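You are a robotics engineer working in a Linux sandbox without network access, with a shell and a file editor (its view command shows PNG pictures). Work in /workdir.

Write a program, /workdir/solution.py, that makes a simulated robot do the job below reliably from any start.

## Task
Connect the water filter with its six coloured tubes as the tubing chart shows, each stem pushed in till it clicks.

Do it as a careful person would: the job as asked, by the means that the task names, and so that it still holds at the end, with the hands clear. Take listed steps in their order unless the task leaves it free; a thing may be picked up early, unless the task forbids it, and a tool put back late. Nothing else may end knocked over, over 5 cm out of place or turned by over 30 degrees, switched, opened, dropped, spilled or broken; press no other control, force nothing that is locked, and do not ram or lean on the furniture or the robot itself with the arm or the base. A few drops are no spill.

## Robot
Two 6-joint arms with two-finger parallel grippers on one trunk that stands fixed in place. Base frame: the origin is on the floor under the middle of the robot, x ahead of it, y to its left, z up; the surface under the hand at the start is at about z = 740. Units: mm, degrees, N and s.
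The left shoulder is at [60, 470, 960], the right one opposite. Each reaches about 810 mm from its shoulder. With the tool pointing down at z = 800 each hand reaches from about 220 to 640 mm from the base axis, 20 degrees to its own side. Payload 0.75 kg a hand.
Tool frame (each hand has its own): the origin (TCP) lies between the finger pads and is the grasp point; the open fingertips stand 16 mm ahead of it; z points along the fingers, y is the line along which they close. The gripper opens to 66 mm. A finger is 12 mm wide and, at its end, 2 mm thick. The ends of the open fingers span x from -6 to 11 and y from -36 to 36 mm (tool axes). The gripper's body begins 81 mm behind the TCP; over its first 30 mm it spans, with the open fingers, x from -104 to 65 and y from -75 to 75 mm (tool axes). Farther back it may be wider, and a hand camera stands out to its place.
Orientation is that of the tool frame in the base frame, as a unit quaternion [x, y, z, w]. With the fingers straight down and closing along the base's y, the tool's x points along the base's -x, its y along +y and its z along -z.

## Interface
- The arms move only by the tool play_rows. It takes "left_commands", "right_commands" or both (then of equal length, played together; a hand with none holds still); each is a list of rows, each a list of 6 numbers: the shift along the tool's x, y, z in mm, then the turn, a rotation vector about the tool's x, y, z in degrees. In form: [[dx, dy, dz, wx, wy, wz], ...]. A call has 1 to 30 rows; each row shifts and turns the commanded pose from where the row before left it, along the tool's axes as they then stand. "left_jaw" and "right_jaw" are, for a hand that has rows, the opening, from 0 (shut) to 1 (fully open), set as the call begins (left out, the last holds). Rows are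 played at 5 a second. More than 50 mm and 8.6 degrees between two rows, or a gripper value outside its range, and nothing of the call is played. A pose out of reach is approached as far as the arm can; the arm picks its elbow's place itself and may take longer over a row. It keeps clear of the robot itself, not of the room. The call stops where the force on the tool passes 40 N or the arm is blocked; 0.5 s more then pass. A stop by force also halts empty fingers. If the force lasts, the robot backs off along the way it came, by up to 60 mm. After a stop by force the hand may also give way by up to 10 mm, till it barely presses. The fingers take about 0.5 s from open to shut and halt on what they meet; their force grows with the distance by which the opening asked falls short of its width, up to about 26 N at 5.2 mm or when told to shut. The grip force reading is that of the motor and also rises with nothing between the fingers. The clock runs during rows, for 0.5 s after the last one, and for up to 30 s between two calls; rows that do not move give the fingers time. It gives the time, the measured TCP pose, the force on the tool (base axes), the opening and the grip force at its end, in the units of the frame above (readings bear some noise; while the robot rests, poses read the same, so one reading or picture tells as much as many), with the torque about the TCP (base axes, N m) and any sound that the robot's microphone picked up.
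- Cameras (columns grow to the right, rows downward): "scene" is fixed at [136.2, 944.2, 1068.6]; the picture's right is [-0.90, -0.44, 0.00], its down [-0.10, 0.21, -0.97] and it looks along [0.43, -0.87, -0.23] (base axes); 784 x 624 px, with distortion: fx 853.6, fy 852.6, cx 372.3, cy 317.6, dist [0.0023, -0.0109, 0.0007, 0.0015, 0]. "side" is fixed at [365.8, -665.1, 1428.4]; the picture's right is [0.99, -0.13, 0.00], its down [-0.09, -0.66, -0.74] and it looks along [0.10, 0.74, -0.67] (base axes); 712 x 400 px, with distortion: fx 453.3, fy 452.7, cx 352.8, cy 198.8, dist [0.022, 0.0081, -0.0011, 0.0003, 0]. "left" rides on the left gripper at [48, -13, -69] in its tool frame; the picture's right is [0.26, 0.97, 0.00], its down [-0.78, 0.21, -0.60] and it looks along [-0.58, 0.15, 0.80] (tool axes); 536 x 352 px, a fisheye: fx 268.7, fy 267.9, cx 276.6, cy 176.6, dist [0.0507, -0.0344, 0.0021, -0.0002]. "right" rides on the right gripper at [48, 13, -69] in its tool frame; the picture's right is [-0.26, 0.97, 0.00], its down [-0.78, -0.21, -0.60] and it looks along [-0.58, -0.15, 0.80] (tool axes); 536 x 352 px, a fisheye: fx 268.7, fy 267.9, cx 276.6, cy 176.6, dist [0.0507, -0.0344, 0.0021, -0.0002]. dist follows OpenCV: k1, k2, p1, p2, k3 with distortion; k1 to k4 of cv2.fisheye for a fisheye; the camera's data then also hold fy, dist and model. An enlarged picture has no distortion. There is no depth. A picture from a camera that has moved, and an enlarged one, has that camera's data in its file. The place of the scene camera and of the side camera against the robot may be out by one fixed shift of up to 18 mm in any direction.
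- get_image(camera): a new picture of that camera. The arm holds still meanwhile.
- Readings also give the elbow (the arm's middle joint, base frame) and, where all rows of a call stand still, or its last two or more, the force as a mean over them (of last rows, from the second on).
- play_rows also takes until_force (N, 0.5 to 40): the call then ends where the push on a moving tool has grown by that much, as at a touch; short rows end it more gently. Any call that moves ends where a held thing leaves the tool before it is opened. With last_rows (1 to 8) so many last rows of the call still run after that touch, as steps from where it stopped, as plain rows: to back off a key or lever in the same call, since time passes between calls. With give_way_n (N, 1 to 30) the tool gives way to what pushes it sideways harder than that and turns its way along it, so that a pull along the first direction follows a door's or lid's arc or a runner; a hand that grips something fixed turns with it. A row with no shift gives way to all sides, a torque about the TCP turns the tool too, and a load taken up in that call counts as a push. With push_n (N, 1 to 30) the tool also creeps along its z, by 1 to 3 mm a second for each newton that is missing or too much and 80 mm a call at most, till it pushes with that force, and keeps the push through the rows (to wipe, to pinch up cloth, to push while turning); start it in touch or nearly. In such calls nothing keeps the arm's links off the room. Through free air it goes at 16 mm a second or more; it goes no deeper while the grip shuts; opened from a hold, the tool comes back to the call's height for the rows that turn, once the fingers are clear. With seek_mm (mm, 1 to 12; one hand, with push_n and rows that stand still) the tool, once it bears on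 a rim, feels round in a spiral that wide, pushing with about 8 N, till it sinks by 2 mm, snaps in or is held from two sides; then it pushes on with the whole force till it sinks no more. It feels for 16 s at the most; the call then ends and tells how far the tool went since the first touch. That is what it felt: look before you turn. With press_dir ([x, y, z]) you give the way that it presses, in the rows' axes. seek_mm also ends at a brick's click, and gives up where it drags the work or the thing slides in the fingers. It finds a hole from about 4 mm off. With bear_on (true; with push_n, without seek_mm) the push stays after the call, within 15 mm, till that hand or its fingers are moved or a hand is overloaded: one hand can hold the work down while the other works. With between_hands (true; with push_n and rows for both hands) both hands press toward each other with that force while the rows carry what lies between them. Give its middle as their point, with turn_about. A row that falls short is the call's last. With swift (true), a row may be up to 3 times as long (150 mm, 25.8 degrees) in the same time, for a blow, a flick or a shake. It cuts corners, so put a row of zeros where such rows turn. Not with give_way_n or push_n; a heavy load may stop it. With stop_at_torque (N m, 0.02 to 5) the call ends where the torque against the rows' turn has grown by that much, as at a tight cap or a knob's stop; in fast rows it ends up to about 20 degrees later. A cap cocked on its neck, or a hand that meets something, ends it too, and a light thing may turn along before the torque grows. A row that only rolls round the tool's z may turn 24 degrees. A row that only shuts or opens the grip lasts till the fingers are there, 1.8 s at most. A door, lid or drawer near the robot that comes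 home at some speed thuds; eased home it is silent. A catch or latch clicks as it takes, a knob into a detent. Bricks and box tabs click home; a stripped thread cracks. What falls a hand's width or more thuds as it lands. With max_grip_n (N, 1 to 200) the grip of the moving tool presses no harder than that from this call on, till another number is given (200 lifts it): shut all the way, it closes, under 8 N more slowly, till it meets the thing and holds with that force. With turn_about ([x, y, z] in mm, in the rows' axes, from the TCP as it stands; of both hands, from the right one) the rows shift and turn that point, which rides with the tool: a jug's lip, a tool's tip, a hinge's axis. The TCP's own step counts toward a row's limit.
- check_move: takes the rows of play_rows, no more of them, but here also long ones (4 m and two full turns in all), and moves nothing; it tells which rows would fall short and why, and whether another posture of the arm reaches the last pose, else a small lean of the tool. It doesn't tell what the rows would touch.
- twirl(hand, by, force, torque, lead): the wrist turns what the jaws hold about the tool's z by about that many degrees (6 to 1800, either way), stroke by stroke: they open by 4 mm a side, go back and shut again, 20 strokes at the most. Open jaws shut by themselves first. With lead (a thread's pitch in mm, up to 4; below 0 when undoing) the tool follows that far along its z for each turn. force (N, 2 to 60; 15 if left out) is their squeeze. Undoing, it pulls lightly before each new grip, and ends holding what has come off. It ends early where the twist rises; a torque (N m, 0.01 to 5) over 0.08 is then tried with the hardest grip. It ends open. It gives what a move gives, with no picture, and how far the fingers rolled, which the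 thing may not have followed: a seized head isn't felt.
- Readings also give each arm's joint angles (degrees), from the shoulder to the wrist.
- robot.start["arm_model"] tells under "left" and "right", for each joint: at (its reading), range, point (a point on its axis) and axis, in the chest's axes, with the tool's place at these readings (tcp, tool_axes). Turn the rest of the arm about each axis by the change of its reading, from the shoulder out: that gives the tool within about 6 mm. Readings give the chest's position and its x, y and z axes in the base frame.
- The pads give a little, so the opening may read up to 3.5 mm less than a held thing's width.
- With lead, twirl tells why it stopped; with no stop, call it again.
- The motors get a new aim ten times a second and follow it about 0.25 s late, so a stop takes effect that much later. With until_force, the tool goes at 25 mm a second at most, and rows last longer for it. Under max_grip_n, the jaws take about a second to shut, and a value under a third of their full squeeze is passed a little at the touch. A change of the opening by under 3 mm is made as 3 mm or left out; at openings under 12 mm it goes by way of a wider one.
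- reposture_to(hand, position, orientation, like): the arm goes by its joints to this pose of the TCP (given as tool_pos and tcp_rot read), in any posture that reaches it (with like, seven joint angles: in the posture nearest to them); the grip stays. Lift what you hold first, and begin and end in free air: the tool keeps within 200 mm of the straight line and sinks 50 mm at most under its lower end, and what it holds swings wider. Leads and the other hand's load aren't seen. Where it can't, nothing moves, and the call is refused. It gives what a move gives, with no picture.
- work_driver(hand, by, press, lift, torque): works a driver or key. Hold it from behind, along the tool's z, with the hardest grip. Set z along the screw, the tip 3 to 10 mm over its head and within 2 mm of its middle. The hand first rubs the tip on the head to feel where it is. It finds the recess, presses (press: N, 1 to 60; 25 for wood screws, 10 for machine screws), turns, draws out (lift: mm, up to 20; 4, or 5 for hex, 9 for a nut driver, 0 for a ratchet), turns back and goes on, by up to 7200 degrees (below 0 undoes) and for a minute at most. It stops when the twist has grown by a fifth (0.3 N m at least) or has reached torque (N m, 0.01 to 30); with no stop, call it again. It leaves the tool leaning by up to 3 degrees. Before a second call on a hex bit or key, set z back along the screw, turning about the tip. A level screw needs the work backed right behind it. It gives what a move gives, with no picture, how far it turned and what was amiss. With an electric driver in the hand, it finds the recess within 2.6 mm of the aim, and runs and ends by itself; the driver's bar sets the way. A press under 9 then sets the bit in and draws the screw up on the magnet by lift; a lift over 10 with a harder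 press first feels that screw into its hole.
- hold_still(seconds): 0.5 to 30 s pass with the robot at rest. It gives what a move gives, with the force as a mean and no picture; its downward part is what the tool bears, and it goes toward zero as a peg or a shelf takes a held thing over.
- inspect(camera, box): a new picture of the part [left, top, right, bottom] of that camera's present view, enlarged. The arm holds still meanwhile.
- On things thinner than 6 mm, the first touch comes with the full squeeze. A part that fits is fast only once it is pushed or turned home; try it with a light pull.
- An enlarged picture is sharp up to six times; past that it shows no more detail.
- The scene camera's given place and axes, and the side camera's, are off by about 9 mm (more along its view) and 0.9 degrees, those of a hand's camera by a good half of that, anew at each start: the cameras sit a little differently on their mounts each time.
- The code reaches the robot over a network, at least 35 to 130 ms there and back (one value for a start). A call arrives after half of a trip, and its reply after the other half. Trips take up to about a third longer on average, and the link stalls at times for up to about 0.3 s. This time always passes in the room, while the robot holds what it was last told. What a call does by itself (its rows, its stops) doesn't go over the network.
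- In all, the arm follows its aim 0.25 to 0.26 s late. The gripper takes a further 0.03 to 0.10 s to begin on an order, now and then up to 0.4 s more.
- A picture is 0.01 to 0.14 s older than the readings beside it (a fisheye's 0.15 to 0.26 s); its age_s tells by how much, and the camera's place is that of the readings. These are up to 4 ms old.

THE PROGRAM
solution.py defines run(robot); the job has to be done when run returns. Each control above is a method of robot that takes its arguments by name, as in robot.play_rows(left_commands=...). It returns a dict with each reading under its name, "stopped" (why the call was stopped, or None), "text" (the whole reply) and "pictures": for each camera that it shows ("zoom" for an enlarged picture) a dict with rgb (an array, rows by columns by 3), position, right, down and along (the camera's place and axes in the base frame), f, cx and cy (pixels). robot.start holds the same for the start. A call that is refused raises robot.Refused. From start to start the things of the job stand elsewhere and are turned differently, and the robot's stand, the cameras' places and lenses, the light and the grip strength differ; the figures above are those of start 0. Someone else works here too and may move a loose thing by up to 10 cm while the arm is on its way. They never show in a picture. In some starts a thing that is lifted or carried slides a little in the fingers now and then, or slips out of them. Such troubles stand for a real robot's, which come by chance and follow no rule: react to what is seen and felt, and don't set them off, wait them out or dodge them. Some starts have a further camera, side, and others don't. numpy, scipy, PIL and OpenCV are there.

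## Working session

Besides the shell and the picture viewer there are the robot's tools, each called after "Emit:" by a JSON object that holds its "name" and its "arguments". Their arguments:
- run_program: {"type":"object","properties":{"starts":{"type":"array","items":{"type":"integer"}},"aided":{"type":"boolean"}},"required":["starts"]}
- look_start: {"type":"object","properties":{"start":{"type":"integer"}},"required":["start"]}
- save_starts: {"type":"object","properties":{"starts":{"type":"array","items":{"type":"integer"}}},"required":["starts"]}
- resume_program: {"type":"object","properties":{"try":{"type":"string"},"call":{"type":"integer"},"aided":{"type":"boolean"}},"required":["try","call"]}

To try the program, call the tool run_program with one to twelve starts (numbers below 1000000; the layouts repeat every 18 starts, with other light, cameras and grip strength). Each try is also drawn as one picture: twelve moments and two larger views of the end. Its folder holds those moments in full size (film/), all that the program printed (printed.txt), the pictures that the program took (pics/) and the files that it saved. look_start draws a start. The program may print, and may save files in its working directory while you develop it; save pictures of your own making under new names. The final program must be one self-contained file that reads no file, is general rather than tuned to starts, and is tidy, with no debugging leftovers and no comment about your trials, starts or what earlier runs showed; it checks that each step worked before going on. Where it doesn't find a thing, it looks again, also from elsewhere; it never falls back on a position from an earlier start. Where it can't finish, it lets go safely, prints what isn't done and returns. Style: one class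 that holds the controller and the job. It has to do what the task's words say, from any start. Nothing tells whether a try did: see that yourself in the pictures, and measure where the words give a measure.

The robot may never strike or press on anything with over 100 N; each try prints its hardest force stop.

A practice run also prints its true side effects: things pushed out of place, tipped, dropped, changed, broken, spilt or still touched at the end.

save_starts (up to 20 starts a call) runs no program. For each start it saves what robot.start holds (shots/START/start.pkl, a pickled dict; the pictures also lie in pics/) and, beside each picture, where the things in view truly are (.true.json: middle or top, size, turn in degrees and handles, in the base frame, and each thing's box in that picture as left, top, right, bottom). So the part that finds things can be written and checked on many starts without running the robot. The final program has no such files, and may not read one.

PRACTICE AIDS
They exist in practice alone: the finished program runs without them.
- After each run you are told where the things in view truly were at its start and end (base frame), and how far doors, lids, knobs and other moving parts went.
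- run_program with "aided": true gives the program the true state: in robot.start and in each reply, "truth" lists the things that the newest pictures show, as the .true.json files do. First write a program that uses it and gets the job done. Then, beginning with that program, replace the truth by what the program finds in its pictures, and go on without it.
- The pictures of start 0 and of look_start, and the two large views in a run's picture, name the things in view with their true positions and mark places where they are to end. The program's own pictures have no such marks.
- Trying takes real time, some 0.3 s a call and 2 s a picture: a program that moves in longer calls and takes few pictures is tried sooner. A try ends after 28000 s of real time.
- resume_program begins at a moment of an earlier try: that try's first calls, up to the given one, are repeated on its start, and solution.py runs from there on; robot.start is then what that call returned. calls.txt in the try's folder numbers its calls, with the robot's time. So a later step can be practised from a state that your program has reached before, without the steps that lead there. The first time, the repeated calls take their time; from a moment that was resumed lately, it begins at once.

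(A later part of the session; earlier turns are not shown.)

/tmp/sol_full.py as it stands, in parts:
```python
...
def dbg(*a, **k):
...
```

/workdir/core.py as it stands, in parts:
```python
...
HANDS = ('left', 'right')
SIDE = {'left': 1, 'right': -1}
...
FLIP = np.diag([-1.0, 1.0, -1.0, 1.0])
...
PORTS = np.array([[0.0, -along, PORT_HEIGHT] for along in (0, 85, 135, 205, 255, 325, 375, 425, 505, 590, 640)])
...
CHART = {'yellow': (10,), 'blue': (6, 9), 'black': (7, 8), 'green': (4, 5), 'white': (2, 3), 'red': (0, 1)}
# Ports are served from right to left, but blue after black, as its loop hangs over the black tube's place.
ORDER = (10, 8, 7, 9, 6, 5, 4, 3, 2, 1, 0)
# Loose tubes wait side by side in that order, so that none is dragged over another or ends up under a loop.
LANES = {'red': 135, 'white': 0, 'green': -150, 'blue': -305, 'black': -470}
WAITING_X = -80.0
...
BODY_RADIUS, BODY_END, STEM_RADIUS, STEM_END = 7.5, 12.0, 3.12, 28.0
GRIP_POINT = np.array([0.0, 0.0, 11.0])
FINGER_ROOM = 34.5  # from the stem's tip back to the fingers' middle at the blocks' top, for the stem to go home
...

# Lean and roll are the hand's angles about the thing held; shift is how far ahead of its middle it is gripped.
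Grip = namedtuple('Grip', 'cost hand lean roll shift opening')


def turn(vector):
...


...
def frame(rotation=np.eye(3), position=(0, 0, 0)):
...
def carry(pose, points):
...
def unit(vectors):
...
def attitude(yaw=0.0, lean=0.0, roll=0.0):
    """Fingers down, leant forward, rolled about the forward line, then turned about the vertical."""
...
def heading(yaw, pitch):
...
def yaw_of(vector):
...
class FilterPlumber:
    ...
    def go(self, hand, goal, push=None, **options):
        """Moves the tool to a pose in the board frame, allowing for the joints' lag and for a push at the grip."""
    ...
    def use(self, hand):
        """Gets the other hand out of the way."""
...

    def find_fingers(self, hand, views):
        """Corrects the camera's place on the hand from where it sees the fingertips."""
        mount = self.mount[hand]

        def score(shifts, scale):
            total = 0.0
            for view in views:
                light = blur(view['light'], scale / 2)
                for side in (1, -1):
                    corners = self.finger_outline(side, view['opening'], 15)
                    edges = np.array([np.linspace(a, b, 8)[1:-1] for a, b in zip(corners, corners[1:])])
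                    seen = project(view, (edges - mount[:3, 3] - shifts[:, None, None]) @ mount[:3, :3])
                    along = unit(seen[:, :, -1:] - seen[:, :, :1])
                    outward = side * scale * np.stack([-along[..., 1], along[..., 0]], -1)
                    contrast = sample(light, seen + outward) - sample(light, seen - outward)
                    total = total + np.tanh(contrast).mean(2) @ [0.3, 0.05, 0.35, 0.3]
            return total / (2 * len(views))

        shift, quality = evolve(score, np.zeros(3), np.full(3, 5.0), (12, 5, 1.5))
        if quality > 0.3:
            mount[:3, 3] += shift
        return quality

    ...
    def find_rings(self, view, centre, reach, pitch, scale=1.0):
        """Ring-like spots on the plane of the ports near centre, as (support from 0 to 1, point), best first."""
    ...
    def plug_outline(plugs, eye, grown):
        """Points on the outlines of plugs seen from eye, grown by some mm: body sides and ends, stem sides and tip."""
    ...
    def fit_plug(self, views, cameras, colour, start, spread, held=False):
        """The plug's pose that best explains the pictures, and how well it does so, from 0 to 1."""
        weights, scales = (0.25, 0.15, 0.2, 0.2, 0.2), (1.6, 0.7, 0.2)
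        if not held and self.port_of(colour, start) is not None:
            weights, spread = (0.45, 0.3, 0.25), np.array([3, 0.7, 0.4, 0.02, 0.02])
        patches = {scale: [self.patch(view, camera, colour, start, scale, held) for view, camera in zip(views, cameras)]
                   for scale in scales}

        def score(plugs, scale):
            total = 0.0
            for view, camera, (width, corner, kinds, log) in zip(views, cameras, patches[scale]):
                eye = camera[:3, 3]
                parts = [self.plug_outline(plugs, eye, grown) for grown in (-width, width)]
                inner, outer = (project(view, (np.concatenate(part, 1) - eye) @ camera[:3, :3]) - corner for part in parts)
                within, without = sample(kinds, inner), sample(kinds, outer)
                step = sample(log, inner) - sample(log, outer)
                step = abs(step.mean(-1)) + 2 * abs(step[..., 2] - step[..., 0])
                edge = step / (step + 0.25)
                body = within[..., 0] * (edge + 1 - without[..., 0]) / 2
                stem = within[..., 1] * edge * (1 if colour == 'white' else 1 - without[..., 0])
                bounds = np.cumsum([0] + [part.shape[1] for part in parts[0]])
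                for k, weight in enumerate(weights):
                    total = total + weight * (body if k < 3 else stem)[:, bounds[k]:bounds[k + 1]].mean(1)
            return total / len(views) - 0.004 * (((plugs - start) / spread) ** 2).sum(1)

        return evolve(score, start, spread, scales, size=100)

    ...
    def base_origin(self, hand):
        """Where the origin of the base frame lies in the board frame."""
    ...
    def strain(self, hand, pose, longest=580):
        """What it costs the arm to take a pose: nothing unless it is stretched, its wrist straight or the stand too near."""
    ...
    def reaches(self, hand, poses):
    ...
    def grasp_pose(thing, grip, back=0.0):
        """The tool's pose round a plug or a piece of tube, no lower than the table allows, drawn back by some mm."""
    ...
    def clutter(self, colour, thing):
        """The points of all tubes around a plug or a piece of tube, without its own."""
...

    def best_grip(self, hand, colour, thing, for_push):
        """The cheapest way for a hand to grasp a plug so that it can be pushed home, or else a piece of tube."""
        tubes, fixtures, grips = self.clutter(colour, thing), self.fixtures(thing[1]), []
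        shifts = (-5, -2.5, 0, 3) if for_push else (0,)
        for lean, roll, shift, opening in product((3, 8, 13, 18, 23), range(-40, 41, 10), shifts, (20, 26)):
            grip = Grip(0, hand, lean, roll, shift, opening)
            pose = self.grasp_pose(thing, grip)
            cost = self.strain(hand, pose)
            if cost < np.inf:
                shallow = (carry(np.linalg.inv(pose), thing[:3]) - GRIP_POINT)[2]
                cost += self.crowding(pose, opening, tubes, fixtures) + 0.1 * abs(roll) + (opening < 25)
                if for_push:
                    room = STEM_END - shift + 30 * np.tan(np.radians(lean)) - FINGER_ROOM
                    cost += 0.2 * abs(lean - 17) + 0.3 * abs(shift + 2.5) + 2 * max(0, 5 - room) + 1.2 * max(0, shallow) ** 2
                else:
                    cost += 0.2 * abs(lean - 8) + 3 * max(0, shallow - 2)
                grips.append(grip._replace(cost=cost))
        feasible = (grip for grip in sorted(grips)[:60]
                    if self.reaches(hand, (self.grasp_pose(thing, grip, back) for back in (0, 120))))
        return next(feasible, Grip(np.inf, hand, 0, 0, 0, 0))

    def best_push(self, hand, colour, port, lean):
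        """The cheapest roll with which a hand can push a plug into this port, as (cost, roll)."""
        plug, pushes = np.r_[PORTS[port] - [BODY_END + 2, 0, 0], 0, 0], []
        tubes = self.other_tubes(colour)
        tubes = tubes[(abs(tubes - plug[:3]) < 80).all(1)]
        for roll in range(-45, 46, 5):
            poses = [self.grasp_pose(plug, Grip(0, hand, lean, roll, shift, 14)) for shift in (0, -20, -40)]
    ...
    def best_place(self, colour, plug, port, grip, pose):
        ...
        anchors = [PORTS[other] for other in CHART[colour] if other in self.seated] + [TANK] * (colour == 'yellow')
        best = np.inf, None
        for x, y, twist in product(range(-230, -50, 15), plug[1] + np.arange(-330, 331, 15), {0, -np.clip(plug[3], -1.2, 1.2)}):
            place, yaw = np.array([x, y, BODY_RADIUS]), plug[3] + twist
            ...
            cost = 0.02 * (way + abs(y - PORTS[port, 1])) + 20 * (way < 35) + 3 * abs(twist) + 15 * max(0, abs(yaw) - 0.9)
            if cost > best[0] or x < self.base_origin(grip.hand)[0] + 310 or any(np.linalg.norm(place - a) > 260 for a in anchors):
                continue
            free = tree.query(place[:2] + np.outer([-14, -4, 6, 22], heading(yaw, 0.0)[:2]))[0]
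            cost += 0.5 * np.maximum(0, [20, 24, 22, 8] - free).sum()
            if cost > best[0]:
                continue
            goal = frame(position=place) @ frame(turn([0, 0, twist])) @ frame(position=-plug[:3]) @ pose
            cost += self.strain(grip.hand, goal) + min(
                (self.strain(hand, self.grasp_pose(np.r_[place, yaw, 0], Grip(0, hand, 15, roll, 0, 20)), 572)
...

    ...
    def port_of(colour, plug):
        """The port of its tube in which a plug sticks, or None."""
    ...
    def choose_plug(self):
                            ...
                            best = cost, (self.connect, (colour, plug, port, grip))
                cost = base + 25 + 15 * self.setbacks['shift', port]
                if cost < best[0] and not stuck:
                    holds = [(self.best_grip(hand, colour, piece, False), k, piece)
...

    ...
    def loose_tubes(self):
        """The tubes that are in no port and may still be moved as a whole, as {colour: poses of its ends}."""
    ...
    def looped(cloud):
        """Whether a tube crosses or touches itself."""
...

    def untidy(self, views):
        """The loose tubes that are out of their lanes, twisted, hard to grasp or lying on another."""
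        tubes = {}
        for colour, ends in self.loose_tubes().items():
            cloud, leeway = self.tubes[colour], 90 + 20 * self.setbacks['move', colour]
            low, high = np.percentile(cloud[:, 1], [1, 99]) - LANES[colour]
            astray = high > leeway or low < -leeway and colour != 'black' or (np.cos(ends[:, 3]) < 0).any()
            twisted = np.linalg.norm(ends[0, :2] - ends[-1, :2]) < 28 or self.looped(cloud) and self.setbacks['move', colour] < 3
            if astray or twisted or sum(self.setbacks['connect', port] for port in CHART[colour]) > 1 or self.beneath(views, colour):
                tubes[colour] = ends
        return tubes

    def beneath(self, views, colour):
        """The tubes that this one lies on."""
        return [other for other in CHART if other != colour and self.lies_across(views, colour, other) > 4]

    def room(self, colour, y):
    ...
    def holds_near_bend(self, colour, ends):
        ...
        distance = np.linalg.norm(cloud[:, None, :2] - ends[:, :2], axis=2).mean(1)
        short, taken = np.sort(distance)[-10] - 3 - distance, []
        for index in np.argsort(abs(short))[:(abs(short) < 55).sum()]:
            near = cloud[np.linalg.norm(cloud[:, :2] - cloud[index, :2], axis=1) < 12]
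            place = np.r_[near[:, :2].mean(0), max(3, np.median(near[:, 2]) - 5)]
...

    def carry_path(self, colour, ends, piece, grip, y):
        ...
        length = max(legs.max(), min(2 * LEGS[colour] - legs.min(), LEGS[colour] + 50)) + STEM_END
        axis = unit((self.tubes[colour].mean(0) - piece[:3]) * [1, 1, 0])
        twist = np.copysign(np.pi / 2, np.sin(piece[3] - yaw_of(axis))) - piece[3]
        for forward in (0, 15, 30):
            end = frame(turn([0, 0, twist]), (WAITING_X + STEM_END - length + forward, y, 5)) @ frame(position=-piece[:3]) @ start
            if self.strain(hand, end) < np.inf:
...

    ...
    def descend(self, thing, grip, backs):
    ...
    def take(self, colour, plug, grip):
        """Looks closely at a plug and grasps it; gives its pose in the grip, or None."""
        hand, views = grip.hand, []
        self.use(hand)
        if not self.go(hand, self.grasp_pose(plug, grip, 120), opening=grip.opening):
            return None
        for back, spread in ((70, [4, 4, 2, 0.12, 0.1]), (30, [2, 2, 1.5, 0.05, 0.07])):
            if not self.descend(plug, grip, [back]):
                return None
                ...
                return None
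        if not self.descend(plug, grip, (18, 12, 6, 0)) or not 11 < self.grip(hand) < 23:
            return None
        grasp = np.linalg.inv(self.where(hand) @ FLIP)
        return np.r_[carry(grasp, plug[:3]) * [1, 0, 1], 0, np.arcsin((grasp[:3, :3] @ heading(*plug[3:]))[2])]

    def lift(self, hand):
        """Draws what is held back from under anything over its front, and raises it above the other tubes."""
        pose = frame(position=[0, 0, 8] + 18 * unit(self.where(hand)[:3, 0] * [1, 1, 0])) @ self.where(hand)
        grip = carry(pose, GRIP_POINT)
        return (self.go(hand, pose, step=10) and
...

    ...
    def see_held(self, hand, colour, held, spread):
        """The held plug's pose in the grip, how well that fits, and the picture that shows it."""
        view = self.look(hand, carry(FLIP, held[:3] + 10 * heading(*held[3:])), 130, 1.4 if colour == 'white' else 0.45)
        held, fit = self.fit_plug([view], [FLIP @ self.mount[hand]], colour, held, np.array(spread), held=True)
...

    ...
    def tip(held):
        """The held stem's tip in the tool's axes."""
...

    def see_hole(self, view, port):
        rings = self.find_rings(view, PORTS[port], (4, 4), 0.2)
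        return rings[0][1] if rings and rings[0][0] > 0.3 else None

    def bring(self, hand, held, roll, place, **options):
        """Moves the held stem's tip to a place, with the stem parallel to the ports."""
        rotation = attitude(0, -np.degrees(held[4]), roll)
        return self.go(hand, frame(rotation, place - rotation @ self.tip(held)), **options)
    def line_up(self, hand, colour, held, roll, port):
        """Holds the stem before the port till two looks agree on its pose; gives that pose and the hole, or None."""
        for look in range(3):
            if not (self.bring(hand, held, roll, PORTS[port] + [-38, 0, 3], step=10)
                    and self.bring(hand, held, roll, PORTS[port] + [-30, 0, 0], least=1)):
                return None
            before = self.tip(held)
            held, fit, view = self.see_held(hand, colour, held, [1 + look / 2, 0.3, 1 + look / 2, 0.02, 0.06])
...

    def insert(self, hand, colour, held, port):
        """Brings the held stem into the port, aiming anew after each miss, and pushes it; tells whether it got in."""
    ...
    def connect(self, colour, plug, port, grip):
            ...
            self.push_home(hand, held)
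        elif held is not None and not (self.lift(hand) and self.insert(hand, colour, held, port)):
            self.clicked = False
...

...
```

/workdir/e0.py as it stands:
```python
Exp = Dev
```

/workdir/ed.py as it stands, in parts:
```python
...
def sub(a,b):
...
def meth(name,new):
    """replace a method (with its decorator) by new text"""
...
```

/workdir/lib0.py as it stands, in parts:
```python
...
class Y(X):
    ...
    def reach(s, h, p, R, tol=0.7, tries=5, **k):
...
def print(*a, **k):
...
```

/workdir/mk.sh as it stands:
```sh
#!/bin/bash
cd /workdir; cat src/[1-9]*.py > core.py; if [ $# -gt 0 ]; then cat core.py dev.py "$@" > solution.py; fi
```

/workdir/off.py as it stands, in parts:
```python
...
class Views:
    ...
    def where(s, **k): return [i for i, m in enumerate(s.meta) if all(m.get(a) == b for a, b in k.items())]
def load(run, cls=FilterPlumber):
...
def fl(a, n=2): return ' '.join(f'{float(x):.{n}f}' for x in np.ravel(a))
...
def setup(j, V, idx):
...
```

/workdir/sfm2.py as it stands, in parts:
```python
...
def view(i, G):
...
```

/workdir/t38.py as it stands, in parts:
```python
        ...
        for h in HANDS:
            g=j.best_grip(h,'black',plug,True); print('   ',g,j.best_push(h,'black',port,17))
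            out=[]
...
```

View /workdir/v/m.png

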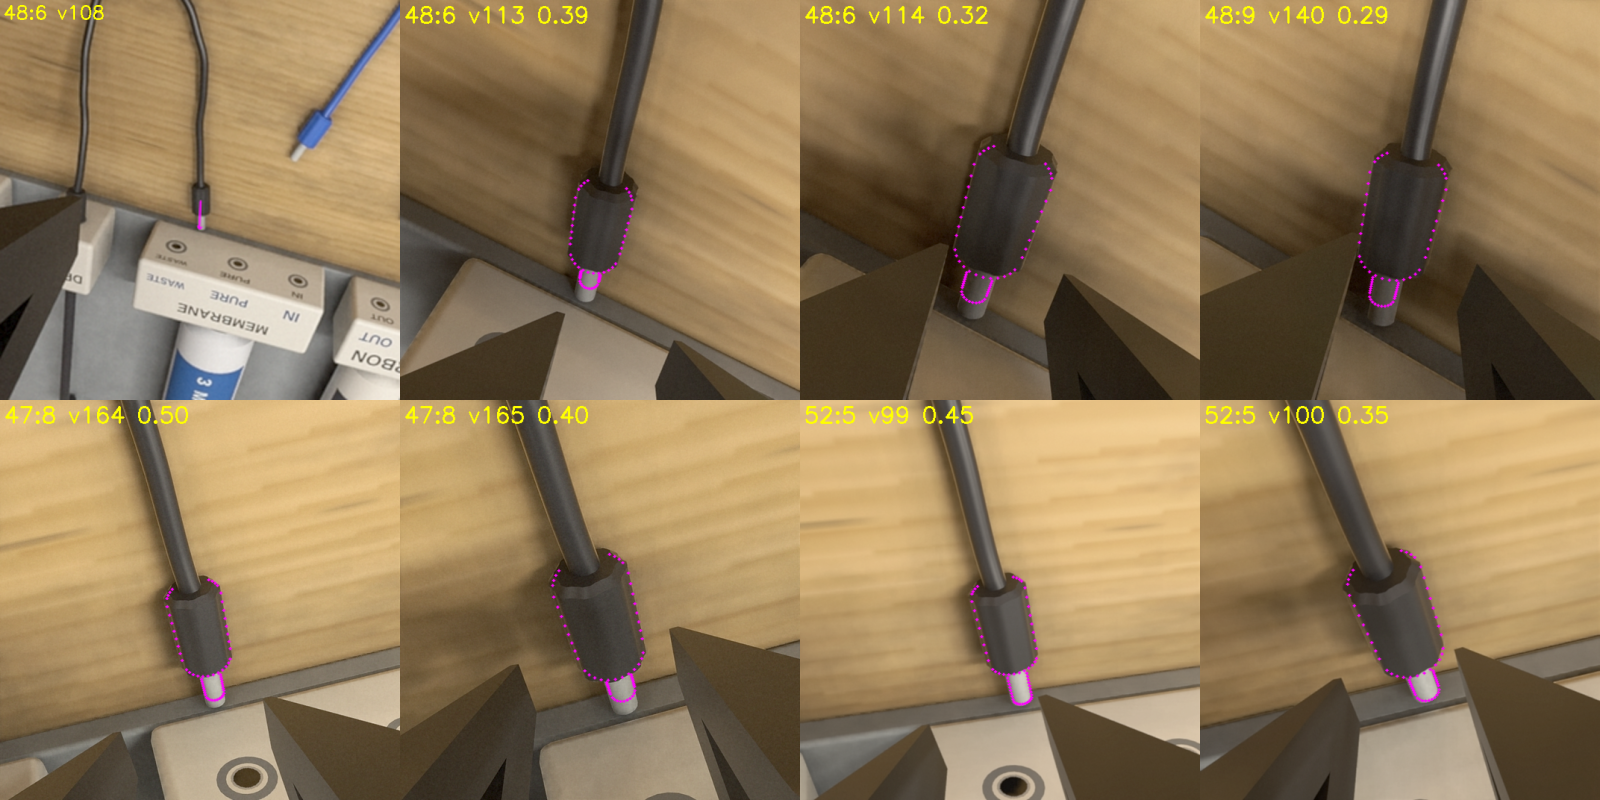

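```bash
cd /workdir; cat > t40.py <<'E'
from off import *
import sys,re
R=[]
for run in sorted(glob.glob('runs/03[34]_*')):
    D=pickle.load(open(run+'/D.pkl','rb')); S=D['steps']; T=open(run+'/dbg.txt').read().split('STEP ')[1:]
    for k,s in enumerate(S[:-1]):
        if not s['step'] or s['step'][1]!='move': continue
        c,ends,piece,g,y=s['step'][2]; g=Grip(*g); n=S[k+1]; P=[p for _,p in n['plugs'][c][:2]]
        w=re.findall(r'  grip ([\d.]+) call',T[k])
        if len(P)<2 or len(ends)<2 or not w or not 3<float(w[-1])<7.5 or 'STOP' in T[k]: continue
        P=np.array(sorted(P,key=lambda p:-p[1])); axis=unit(ends[:,:2].mean(0)-piece[:2]); a=yaw_of(axis)
        t=piece[3] if np.sin(piece[3]-a)>0 else piece[3]+np.pi   # tangent toward the left
        alpha=np.degrees((a-(t-np.pi/2)+np.pi)%(2*np.pi)-np.pi)
        left=np.array([-axis[1],axis[0]]); E=ends[np.argsort(-(ends[:,:2]@left))]; legs=np.linalg.norm(E[:,:2]-piece[:2],axis=1)
        # arc position of the pinch: by the rest of the cloud
        cl=s['tubes'][c].astype(float); sp0=np.linalg.norm(E[0,:2]-E[1,:2])
        R.append((run[-2:],k,c[:3],g.hand[0],g.lean,g.roll,round(np.degrees(piece[3])),y,alpha,legs[0]-legs[1],sp0,np.degrees(a),P[:,1].mean()-y,P[0,1]-P[1,1],P[0,0],P[1,0],np.degrees(P[0,3]),np.degrees(P[1,3])))
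pickle.dump(R,open('v/moves.pkl','wb'))
print('run k col h lean roll yaw y | alpha dleg spread axis | skew splay xl xr yawl yawr')
for r in R:
    if abs(r[12])>38 or r[13]>125: print(*r[:8],'|',fl(r[8:12],0),'|',fl(r[12:],0))
A=np.array([r[8:] for r in R]); print(len(R),'skew',A[:,4].mean(),A[:,4].std(),'splay',A[:,5].mean(),A[:,5].std())
X=np.c_[np.ones(len(R)),A[:,0],A[:,1],A[:,3],[r[4]*np.sign(np.sin(np.radians(r[6]))) for r in R],[r[5]*np.sign(np.sin(np.radians(r[6]))) for r in R],[r[3]=='l' for r in R]]
b=np.linalg.lstsq(X,A[:,4],rcond=None)[0]; print(b,(X@b-A[:,4]).std()); print(np.corrcoef(np.c_[X[:,1:],A[:,4]].T)[-1])
E
python3 t40.py
```

```text
run k col h lean roll yaw y | alpha dleg spread axis | skew splay xl xr yawl yawr
36 2 red l 5 0 -115 135 | -15 1 91 -40 | -52 116 -76 -124 -13 -38
36 5 gre l 18 -15 -51 -45 | -60 17 68 -22 | -110 19 -161 -232 -78 -81
36 7 gre l 5 -15 -86 -45 | -61 23 70 -57 | -72 58 -162 -218 -38 -77
36 8 gre l 5 -15 -43 -390 | 78 -15 81 -55 | 143 21 -189 -258 69 113
36 9 whi l 5 -15 -45 -45 | -27 16 112 18 | -60 79 -89 -138 -26 -33
36 10 whi l 5 0 29 -45 | 22 -10 92 -38 | 52 105 -132 -80 37 18
37 1 blu r 5 -15 118 -465 | 15 -2 56 42 | 48 49 -81 -64 10 19
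37 2 gre l 18 0 -78 -150 | -25 10 56 -13 | -98 58 -97 -159 -48 -54
37 3 gre l 5 0 -111 -150 | -22 6 85 -43 | -70 97 -79 -143 -24 -45
37 4 gre l 5 0 -93 -150 | -24 12 116 -27 | -71 99 -84 -148 -25 -47
37 5 blu l 5 15 -104 -345 | 24 -6 45 10 | 47 37 -98 -81 11 24
38 0 blu r 18 0 130 -300 | -9 -8 22 31 | -56 58 -64 -84 -19 -14
39 2 gre l 18 0 -75 -120 | -24 8 62 -9 | -91 62 -92 -150 -41 -48
39 3 gre l 5 0 -103 -135 | -23 11 85 -36 | -97 61 -99 -160 -40 -45
39 6 gre l 5 0 -128 -150 | -9 10 116 -47 | -49 106 -86 -128 -15 -32
40 4 blu l 30 -15 -126 -300 | 30 -8 67 -6 | 104 39 -143 -110 41 48
40 5 blu l 5 0 -34 -300 | -10 6 51 46 | -43 139 -65 -105 -3 -31
41 0 bla r 30 15 108 -465 | -18 2 49 -0 | -78 47 -90 -117 -39 -30
41 1 blu l 18 0 -78 -240 | 22 3 28 34 | 59 103 -115 -74 29 13
41 2 blu l 30 0 -92 -240 | 19 -8 111 17 | 74 78 -129 -86 32 24
41 4 blu l 18 0 -82 -240 | 17 -1 92 26 | 49 106 -111 -80 25 10
41 5 blu l 30 0 -97 -240 | 21 -4 111 14 | 70 84 -125 -85 30 21
51 0 red l 18 0 -44 150 | -21 -7 69 25 | -51 82 -92 -117 -12 -19
51 1 gre l 5 0 -130 -135 | 17 -11 67 -23 | 67 61 -124 -88 32 34
51 2 blu r 30 15 125 -315 | -24 2 21 10 | -70 57 -82 -106 -26 -21
51 3 gre l 5 15 -76 -150 | 16 -0 70 30 | 43 92 -107 -79 25 14
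53 1 gre l 30 15 -91 -135 | 21 -9 59 20 | 69 76 -132 -84 39 29
53 5 gre l 18 0 -83 -150 | 16 -9 81 23 | 40 82 -113 -83 26 19
43 0 red l 5 -27 -58 135 | -39 9 49 -7 | -97 50 -96 -160 -51 -56
43 1 red l 5 0 -112 135 | -25 7 81 -47 | -83 78 -87 -148 -35 -49
43 2 bla r -18 0 -4 -495 | -57 22 95 28 | -110 19 -172 -235 -80 -81
43 3 red l 5 0 -114 135 | -12 4 100 -36 | -62 102 -84 -135 -21 -40
43 5 blu l 30 0 -103 -270 | -12 12 74 -25 | -63 98 -88 -127 -19 -33
43 7 whi l 5 0 -85 -45 | -12 3 101 -8 | -50 95 -83 -121 -17 -33
43 8 whi l 5 0 45 -45 | 15 -14 102 -30 | 57 92 -134 -88 37 22
43 10 whi l 5 0 -89 -45 | 21 -6 103 23 | 49 99 -124 -80 35 17
43 17 blu l 30 -15 -125 -300 | 22 5 97 -13 | 42 97 -109 -83 16 9
46 5 blu l 30 -27 -109 -240 | 17 2 69 -2 | 60 81 -81 -52 24 19
46 6 gre l -18 -15 0 -75 | -59 19 70 30 | -113 14 -158 -211 -93 -84
46 7 blu l 5 -15 -89 -300 | 17 1 46 18 | 74 84 -90 -57 31 24
46 8 gre l 5 -15 -128 -105 | -24 18 121 -62 | -68 83 -76 -134 -29 -42
47 0 red l 5 0 -101 135 | 19 -11 68 8 | 45 93 -125 -80 38 22
47 2 gre r 18 0 45 -420 | 20 -6 69 -25 | 71 60 -126 -91 36 37
47 3 gre l 30 0 -74 -90 | 15 0 69 30 | 38 79 -102 -79 22 16
47 4 blu l 18 0 -130 -300 | 25 -5 69 -15 | 79 73 -127 -89 34 29
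47 5 blu l 18 0 -75 -300 | 15 3 83 29 | 57 86 -111 -85 23 16
47 17 gre l 5 0 -105 -150 | 20 -2 71 5 | 46 103 -117 -77 32 15
47 19 gre l 5 0 -104 -150 | 20 -3 75 6 | 44 96 -111 -77 28 15
48 1 whi l 5 0 -57 45 | -12 -13 68 22 | -52 69 -100 -108 -10 -10
48 14 blu l 18 -27 -124 -300 | 25 -0 107 -9 | 76 74 -123 -84 28 29
49 1 bla l 30 0 -125 -465 | 9 -2 43 -26 | 48 85 -103 -78 22 16
49 19 bla l 30 0 -115 -465 | 18 -6 92 -7 | 61 63 -117 -87 27 30
49 22 bla l 30 0 -112 -465 | 19 -8 107 -3 | 63 60 -120 -89 27 32
49 25 bla l 30 0 -114 -465 | 19 -7 97 -5 | 48 73 -112 -81 23 20
50 2 red l 5 -15 -102 135 | 17 -5 67 5 | 53 85 -117 -81 33 23
50 3 gre l 18 0 -58 -150 | -24 7 68 8 | -61 83 -82 -126 -26 -37
50 21 bla r 5 -27 75 -465 | 15 -3 92 0 | 42 61 -105 -85 17 22
50 24 bla r 5 -27 77 -465 | 14 -3 98 1 | 42 67 -105 -85 19 20
50 30 bla r 5 -27 69 -465 | 20 -7 98 -1 | 60 69 -123 -89 33 31
51 0 red l 18 0 -56 150 | -10 -7 68 24 | -40 73 -91 -104 -8 -8
51 1 gre l 5 0 -134 -150 | 21 -11 66 -23 | 60 84 -131 -83 38 26
51 2 blu r 30 15 124 -315 | -24 2 20 10 | -107 35 -103 -126 -43 -31
51 4 blu r 5 -15 70 -300 | -17 -3 42 -37 | -52 72 -83 -100 -16 -17
52 1 gre l 30 0 -83 -150 | 21 -6 52 28 | 60 70 -121 -81 30 27
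52 2 bla r 5 -27 106 -465 | -31 7 67 -15 | -75 72 -88 -138 -32 -41
53 3 gre l 30 0 -87 -135 | 18 -5 60 22 | 64 81 -124 -83 36 26
53 4 gre l 18 0 -86 -135 | 20 -4 91 24 | 54 87 -120 -82 32 21
54 1 gre l 18 -15 -54 -45 | -59 16 69 -23 | -98 43 -112 -203 -51 -67
54 2 blu l 30 -15 -112 -300 | 23 4 50 0 | 82 78 -124 -79 32 25
54 3 blu l 30 -15 -100 -300 | 31 -14 90 21 | 110 68 -169 -104 53 40
54 4 blu l 5 0 -24 -300 | -15 11 95 51 | -65 102 -71 -118 -19 -32
54 5 gre l -18 27 -33 -150 | 62 -4 33 -61 | 110 43 -206 -116 74 57
59 0 bla r 18 0 111 -465 | -20 3 49 1 | -56 80 -80 -115 -25 -31
59 1 blu r 30 0 105 -465 | 21 4 28 36 | 52 54 -102 -85 10 20
59 2 gre l 18 0 -71 -195 | -20 4 57 -1 | -59 81 -78 -119 -26 -34
59 5 whi l -18 0 5 -195 | 60 -25 89 -25 | 100 20 -256 -216 83 98
59 7 red l 5 0 -93 135 | -23 3 62 -26 | -44 114 -78 -122 -11 -34
59 8 blu l 30 0 -110 -195 | 18 -7 85 -3 | 74 89 -129 -85 34 23
59 10 blu l 30 0 -89 -315 | 24 -2 99 25 | 49 86 -112 -81 19 14
117 skew 4.912510915495869 58.823175539498386 splay 79.72042598817497 22.635609174626847
[  8.23   2.24  -0.31   0.    -0.54   0.25 -14.1 ] 19.870590973195842
[ 0.93 -0.71  0.11 -0.3  -0.11  0.14  1.  ]
```

```bash
cd /workdir; cp -r src src_ctx8; cat > e_.py <<'E'
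from ed import *
# ---- head
sub("""# Ports are served from right to left, but blue after black, as its loop hangs over the black tube's place.
ORDER = (10, 8, 7, 9, 6, 5, 4, 3, 2, 1, 0)""", """# Ports are served from right to left, but the black tube comes before the blue one, whose loop surrounds it,
# and begins with the port that is harder to reach.
ORDER = (10, 7, 8, 9, 6, 5, 4, 3, 2, 1, 0)""")
sub("""# Lean and roll are the hand's angles about the thing held; shift is how far ahead of its middle it is gripped.
Grip = namedtuple('Grip', 'cost hand lean roll shift opening')""", """# Lean and roll are the hand's angles about the thing held; shift is how far ahead of its middle it is gripped.
# With an entry, the fingers come down that much farther ahead and slide back, pushing aside what hangs over it.
Grip = namedtuple('Grip', 'cost hand lean roll shift opening entry', defaults=[0])""")
# ---- sight
sub("""    def find_fingers(self, hand, views):""", """    def in_sight(self, hand, points):
        \"\"\"By how much points in the tool's axes clear the camera's view of the nearer finger, as it holds a plug.\"\"\"
        eye, side = self.mount[hand][:3, 3], -SIDE[hand]
        normal = unit(np.cross([5, side * 6.8, 16] - eye, [0.2, 0.1 * side, -1]))
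        return (eye - points) @ normal * side * np.sign(normal[1])

    def find_fingers(self, hand, views):""")
sub("""        weights, scales = (0.25, 0.15, 0.2, 0.2, 0.2), (1.6, 0.7, 0.2)
        if not held and self.port_of(colour, start) is not None:
            weights, spread = (0.45, 0.3, 0.25), np.array([3, 0.7, 0.4, 0.02, 0.02])
""", """        shares, scales = (0.25, 0.15, 0.2, 0.2, 0.2), (1.6, 0.7, 0.2)
        if not held and start[0] + STEM_END * np.cos(start[3]) > -10:  # the stem is in a port or lost against the blocks
            stuck = self.port_of(colour, start) is not None
            shares, spread = (0.45, 0.3, 0.25, 0, 0), np.array([3, 0.7, 0.4, 0.02, 0.02]) if stuck else spread * [1, 1, 1, 1, 0.1]
        outline = self.plug_outline(start[None], cameras[0][:3, 3], 0)
        sizes = [part.shape[1] for part in outline]
        weights, on_stem = np.repeat(np.divide(shares, sizes), sizes), np.repeat([False] * 3 + [True] * 2, sizes)
        if held:
            weights = weights * (self.in_sight(views[0]['hand'], carry(FLIP, np.concatenate(outline, 1)[0])) > 0)
""")
sub("""                bounds = np.cumsum([0] + [part.shape[1] for part in parts[0]])
                for k, weight in enumerate(weights):
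                    total = total + weight * (body if k < 3 else stem)[:, bounds[k]:bounds[k + 1]].mean(1)
""", """                total = total + np.where(on_stem, stem, body) @ weights / weights.sum()
""")
meth('see_hole', '''    def see_hole(self, view, port):
        """Where a port is by this picture, or None where it is hidden or not found."""
        hand = view['hand']
        rings = self.find_rings(view, PORTS[port], (4, 4), 0.2)
        shown = self.in_sight(hand, carry(np.linalg.inv(self.where(hand)), PORTS[port])) > 3
        return rings[0][1] if shown and rings and rings[0][0] > 0.3 else None
''')
sub("""        for look in range(3):
            if not (self.bring(hand, held, roll, PORTS[port] + [-38, 0, 3], step=10)
                    and self.bring(hand, held, roll, PORTS[port] + [-30, 0, 0], least=1)):
                return None
""", """        hidden = 8 - self.in_sight(hand, carry(FLIP, held[:3] + (STEM_END + 30) * heading(*held[3:])))
        place = PORTS[port] - [30, 0, 0] - SIDE[hand] * max(0, hidden) * attitude(roll=roll)[:, 1]  # peers past the finger
        for look in range(3):
            if not (self.bring(hand, held, roll, place + [-8, 0, 3], step=10) and self.bring(hand, held, roll, place, least=1)):
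                return None
""")
sub("held[:3] + 10 * heading(*held[3:])), 130,", "held[:3] + 13 * heading(*held[3:])), 140,")
# ---- grips
meth('best_grip', '''    def best_grip(self, hand, colour, thing, for_push):
        """The cheapest way for a hand to grasp a plug so that it can be pushed home, or else a piece of tube."""
        tubes, fixtures, grips = self.clutter(colour, thing), self.fixtures(thing[1]), []
        shifts = (-5, -2.5, 0, 3) if for_push else (0,)
        for lean, roll, shift, opening in product(range(3, 29, 5), range(-40, 41, 10), shifts, (20, 26)):
            grip = Grip(0, hand, lean, roll, shift, opening)
            pose = self.grasp_pose(thing, grip)
            cost = self.strain(hand, pose) + 0.1 * abs(roll) + (opening < 25)
            if cost == np.inf:
                continue
            shallow = (carry(np.linalg.inv(pose), thing[:3]) - GRIP_POINT)[2]
            crowding = self.crowding(pose, opening, tubes, fixtures)
            if for_push:
                room = STEM_END - shift + 30 * np.tan(np.radians(lean)) - FINGER_ROOM
                cost += 0.2 * abs(lean - 17) + 0.3 * abs(shift + 2.5) + 2 * max(0, 5 - room) + 1.2 * max(0, shallow) ** 2
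            else:
                cost += 0.2 * abs(lean - 8) + 3 * max(0, shallow - 2)
            grips.append(grip._replace(cost=cost + crowding))
            for entry in (40, 55) if for_push and 8 < crowding < 100 else ():
                outside = self.grasp_pose(thing, grip._replace(shift=shift + entry))
                extra = self.strain(hand, outside) + self.crowding(outside, opening, tubes, fixtures) + 0.1 * (entry + crowding)
                grips.append(grip._replace(cost=cost + extra + 2 * (opening < 25), entry=entry))
        feasible = (grip for grip in sorted(grips)[:60]
                    if self.reaches(hand, (self.grasp_pose(thing, grip._replace(shift=grip.shift + grip.entry), back)
                                           for back in (0, 120))))
        return next(feasible, Grip(np.inf, hand, 0, 0, 0, 0))
''')
sub("""        hand, views = grip.hand, []
        self.use(hand)
        if not self.go(hand, self.grasp_pose(plug, grip, 120), opening=grip.opening):
            return None
""", """        hand, views, outside = grip.hand, [], grip._replace(shift=grip.shift + grip.entry)
        self.use(hand)
        if not self.go(hand, self.grasp_pose(plug, outside, 120), opening=grip.opening):
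            return None
""")
sub("""            if not self.descend(plug, grip, [back]):""", """            if not self.descend(plug, outside, [back]):""")
sub("""        if not self.descend(plug, grip, (18, 12, 6, 0)) or not 11 < self.grip(hand) < 23:
            return None
""", """        slide = (grip._replace(shift=grip.shift + part * grip.entry) for part in (1, 0.7, 0.4, 0.15, 0) if grip.entry)
        if not (self.descend(plug, outside, (18, 12, 6)) and all(self.descend(plug, step, [2]) for step in slide)
                and self.descend(plug, grip, [0]) and 11 < self.grip(hand) < 23):
            return None
""")
sub('''    def lift(self, hand):
        """Draws what is held back from under anything over its front, and raises it above the other tubes."""
        pose = frame(position=[0, 0, 8] + 18 * unit(self.where(hand)[:3, 0] * [1, 1, 0])) @ self.where(hand)
''', '''    def lift(self, hand, entry=0):
        """Draws what is held from under other tubes, the way the fingers came or else backward, and raises it above them."""
        pose = frame(position=[0, 0, 8] - (entry or -18) * unit(self.where(hand)[:3, 0] * [1, 1, 0])) @ self.where(hand)
''')
sub("not (self.lift(hand) and self.insert(", "not (self.lift(hand, grip.entry) and self.insert(")
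# ---- shifts
sub("""            if cost > best[0] or x < self.base_origin(grip.hand)[0] + 310 or any(np.linalg.norm(place - a) > 260 for a in anchors):
""", """            if cost > best[0] or x < self.base_origin(grip.hand)[0] + 310:
""")
sub("""            cost += 0.5 * np.maximum(0, [20, 24, 22, 8] - free).sum()
            if cost > best[0]:
                continue
            goal = frame(position=place) @ frame(turn([0, 0, twist])) @ frame(position=-plug[:3]) @ pose
""", """            cost += 0.5 * np.maximum(0, [20, 24, 22, 8] - free).sum()
            goal = frame(position=place) @ frame(turn([0, 0, twist])) @ frame(position=-plug[:3]) @ pose
            if cost > best[0] or any(np.linalg.norm(goal[:3, 3] - anchor) > slack for anchor in anchors):
                continue
""")
sub("""        best = np.inf, None
        for x, y, twist in""", """        best, slack = (np.inf, None), 260 - np.linalg.norm(pose[:2, 3] - plug[:2])
        for x, y, twist in""")
sub("""                cost = base + 25 + 15 * self.setbacks['shift', port]
""", """                # A tube with one end home tends to spring back from where it is put.
                cost = base + (25 if self.seated.isdisjoint(CHART[colour]) else 50) + 15 * self.setbacks['shift', port]
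""")
# ---- sorting
meth('untidy', '''    def untidy(self, views):
        """The loose tubes that are out of their lanes, twisted, hard to grasp or on one that is needed first."""
        loose, tubes = self.loose_tubes(), {}
        for colour, ends in loose.items():
            cloud, moves = self.tubes[colour], self.setbacks['move', colour]
            shifts, misses = (sum(self.setbacks[kind, port] for port in CHART[colour]) for kind in ('shift', 'connect'))
            low, high = np.percentile(cloud[:, 1], [1, 99]) - LANES[colour]
            astray = max(high, -low * (colour != 'black')) > 90 + 20 * moves + 150 * shifts or (np.cos(ends[:, 3]) < 0).any()
            twisted = np.linalg.norm(ends[0, :2] - ends[-1, :2]) < 28 or self.looped(cloud) and moves < 3
            if astray or twisted or misses > 1:
                tubes[colour] = ends
        for colour, ends in loose.items():
            if any(other in tubes or CHART[other] > CHART[colour] for other in self.beneath(views, colour)):
                tubes[colour] = ends
        return tubes
''')
sub("""        short, taken = np.sort(distance)[-10] - 3 - distance, []
        for index in np.argsort(abs(short))[:(abs(short) < 55).sum()]:
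""", """        short, taken = np.sort(distance)[-10] - distance, []
        for index in np.argsort(abs(short))[:(abs(short) < 58).sum()]:
""")
sub("""        axis = unit((self.tubes[colour].mean(0) - piece[:3]) * [1, 1, 0])
        twist = np.copysign(np.pi / 2, np.sin(piece[3] - yaw_of(axis))) - piece[3]
""", """        axis = unit(((ends if len(ends) == 2 else self.tubes[colour]).mean(0)[:3] - piece[:3]) * [1, 1, 0])
""")
sub("frame(turn([0, 0, twist]), (WAITING_X + STEM_END - length + forward, y, 5))", "frame(turn([0, 0, -yaw_of(axis)]), (WAITING_X + STEM_END - length + forward, y, 5))")
E
python3 e_.py; ./mk.sh e0.py; cat > t41.py <<'E'
# refit held views with the present code and compare with the log
from off import *
import sys
for run in sys.argv[1:]:
    j,V=load(run); out={h:[] for h in HANDS}
    for i in [i for i in V.where(tag='see_held') if 'hole' in V.meta[i]][::2][:12]:
        v=setup(j,V,[i])[0]; f=v['fits'][0]; h=v['hand']
        p,q=j.fit_plug([v],[f['camera']],f['colour'],f['start'],f['spread'],True)
        m=j.in_sight(h,carry(FLIP,p[:3]+58*heading(*p[3:])))
        out[h].append(np.r_[j.tip(p)-j.tip(f['plug']),j.tip(p)[1],f['fit'],q,m])
    for h in HANDS:
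        if out[h]: A=np.array(out[h]); print(run[-2:],h[0],len(A),'dtip',fl(A[:,:3].mean(0),1),'sd',fl(A[:,:3].std(0),1),'y',fl(A[:,3].mean(),1),fl(A[:,3].std(),1),'fit',fl(A[:,4:6].mean(0)),'margin',fl(A[:,6].mean(),1))
E
python3 t41.py runs/034_start4[56789] runs/034_start5[0123]
```

```text
45 l 3 dtip -0.0 -0.0 0.1 sd 0.3 0.1 0.2 y 0.1 0.0 fit 0.43 0.44 margin 5.9
45 r 3 dtip -0.1 -0.0 0.1 sd 0.1 0.0 0.1 y 0.1 0.1 fit 0.46 0.46 margin 19.7
46 l 4 dtip 0.1 -0.0 -0.0 sd 0.1 0.0 0.1 y 0.1 0.2 fit 0.42 0.40 margin 7.4
46 r 4 dtip 0.5 0.0 -0.4 sd 0.6 0.2 0.6 y -0.2 0.3 fit 0.42 0.42 margin 12.2
47 l 1 dtip -0.3 -0.3 0.4 sd 0.0 0.0 0.0 y 0.3 0.0 fit 0.35 0.36 margin -5.7
47 r 11 dtip 0.1 0.0 -0.1 sd 0.4 0.1 0.5 y -0.2 0.3 fit 0.47 0.45 margin 12.6
48 l 10 dtip 0.2 -0.5 -0.5 sd 0.7 0.4 1.8 y -0.9 0.7 fit 0.28 0.30 margin -1.3
48 r 2 dtip -0.0 0.0 0.1 sd 0.1 0.0 0.1 y -0.1 0.1 fit 0.40 0.41 margin 15.1
49 r 12 dtip -0.3 0.4 0.2 sd 0.5 0.4 0.5 y -0.6 0.3 fit 0.29 0.49 margin -5.3
50 r 12 dtip 0.1 0.8 0.3 sd 0.5 0.9 0.7 y -0.8 0.8 fit 0.28 0.47 margin -6.8
51 l 5 dtip 0.2 -0.0 -0.3 sd 0.2 0.1 0.2 y -0.0 0.2 fit 0.30 0.32 margin 21.3
51 r 7 dtip -0.2 -0.1 0.3 sd 0.6 0.2 0.4 y -0.3 0.3 fit 0.39 0.39 margin 9.9
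52 l 3 dtip 0.1 -0.0 -0.1 sd 0.1 0.0 0.1 y -0.0 0.1 fit 0.39 0.40 margin 23.4
52 r 4 dtip 0.2 0.0 -0.3 sd 0.4 0.1 0.5 y 0.1 0.3 fit 0.44 0.47 margin 3.5
53 l 3 dtip 0.2 -0.5 -0.3 sd 0.0 0.3 0.3 y -0.4 0.3 fit 0.37 0.38 margin -1.8
53 r 3 dtip -0.0 0.0 -0.0 sd 0.1 0.0 0.0 y -0.0 0.1 fit 0.48 0.48 margin 10.2
```

```bash
cd /workdir && ls && wc -l src/*.py && cat mk.sh && cat e0.py
```

```text
an1.py
an2.py
an3.py
an4.py
an5.py
an6.py
an7.py
brief.sh
cam.py
core.py
dev.py
e0.py
e1.py
e10.py
e11.py
e12.py
e2.py
e3.py
e4.py
e5.py
e6.py
e7.py
e8.py
e9.py
e_.py
ed.py
fm.sh
last.sh
lib0.py
mk.sh
mont.py
off.py
pics
pv.py
runs
sfm.py
sfm2.py
shots
show.py
solution.py
src
src_ctx5
src_ctx8
st.sh
start0
sum.py
t1.py
t10.py
t11.py
t12.py
t13.py
t14.py
t15.py
t16.py
t17.py
t18.py
t19.py
t2.py
t20.py
t21.py
t22.py
t23.py
t24.py
t25.py
t26.py
t27.py
t28.py
t29.py
t3.py
t30.py
t31.py
t32.py
t33.py
t34.py
t35.py
t36.py
t37.py
t38.py
t39.py
t4.py
t40.py
t41.py
t5.py
t6.py
t7.py
t8.py
t9.py
tv.py
v
  136 src/1head.py
  158 src/2arm.py
  181 src/3cam.py
  208 src/4plug.py
   70 src/5job.py
  188 src/6plan.py
  129 src/6sort.py
  235 src/7act.py
    3 src/9run.py
 1308 total
#!/bin/bash
cd /workdir; cat src/[1-9]*.py > core.py; if [ $# -gt 0 ]; then cat core.py dev.py "$@" > solution.py; fi
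Exp = Dev
```

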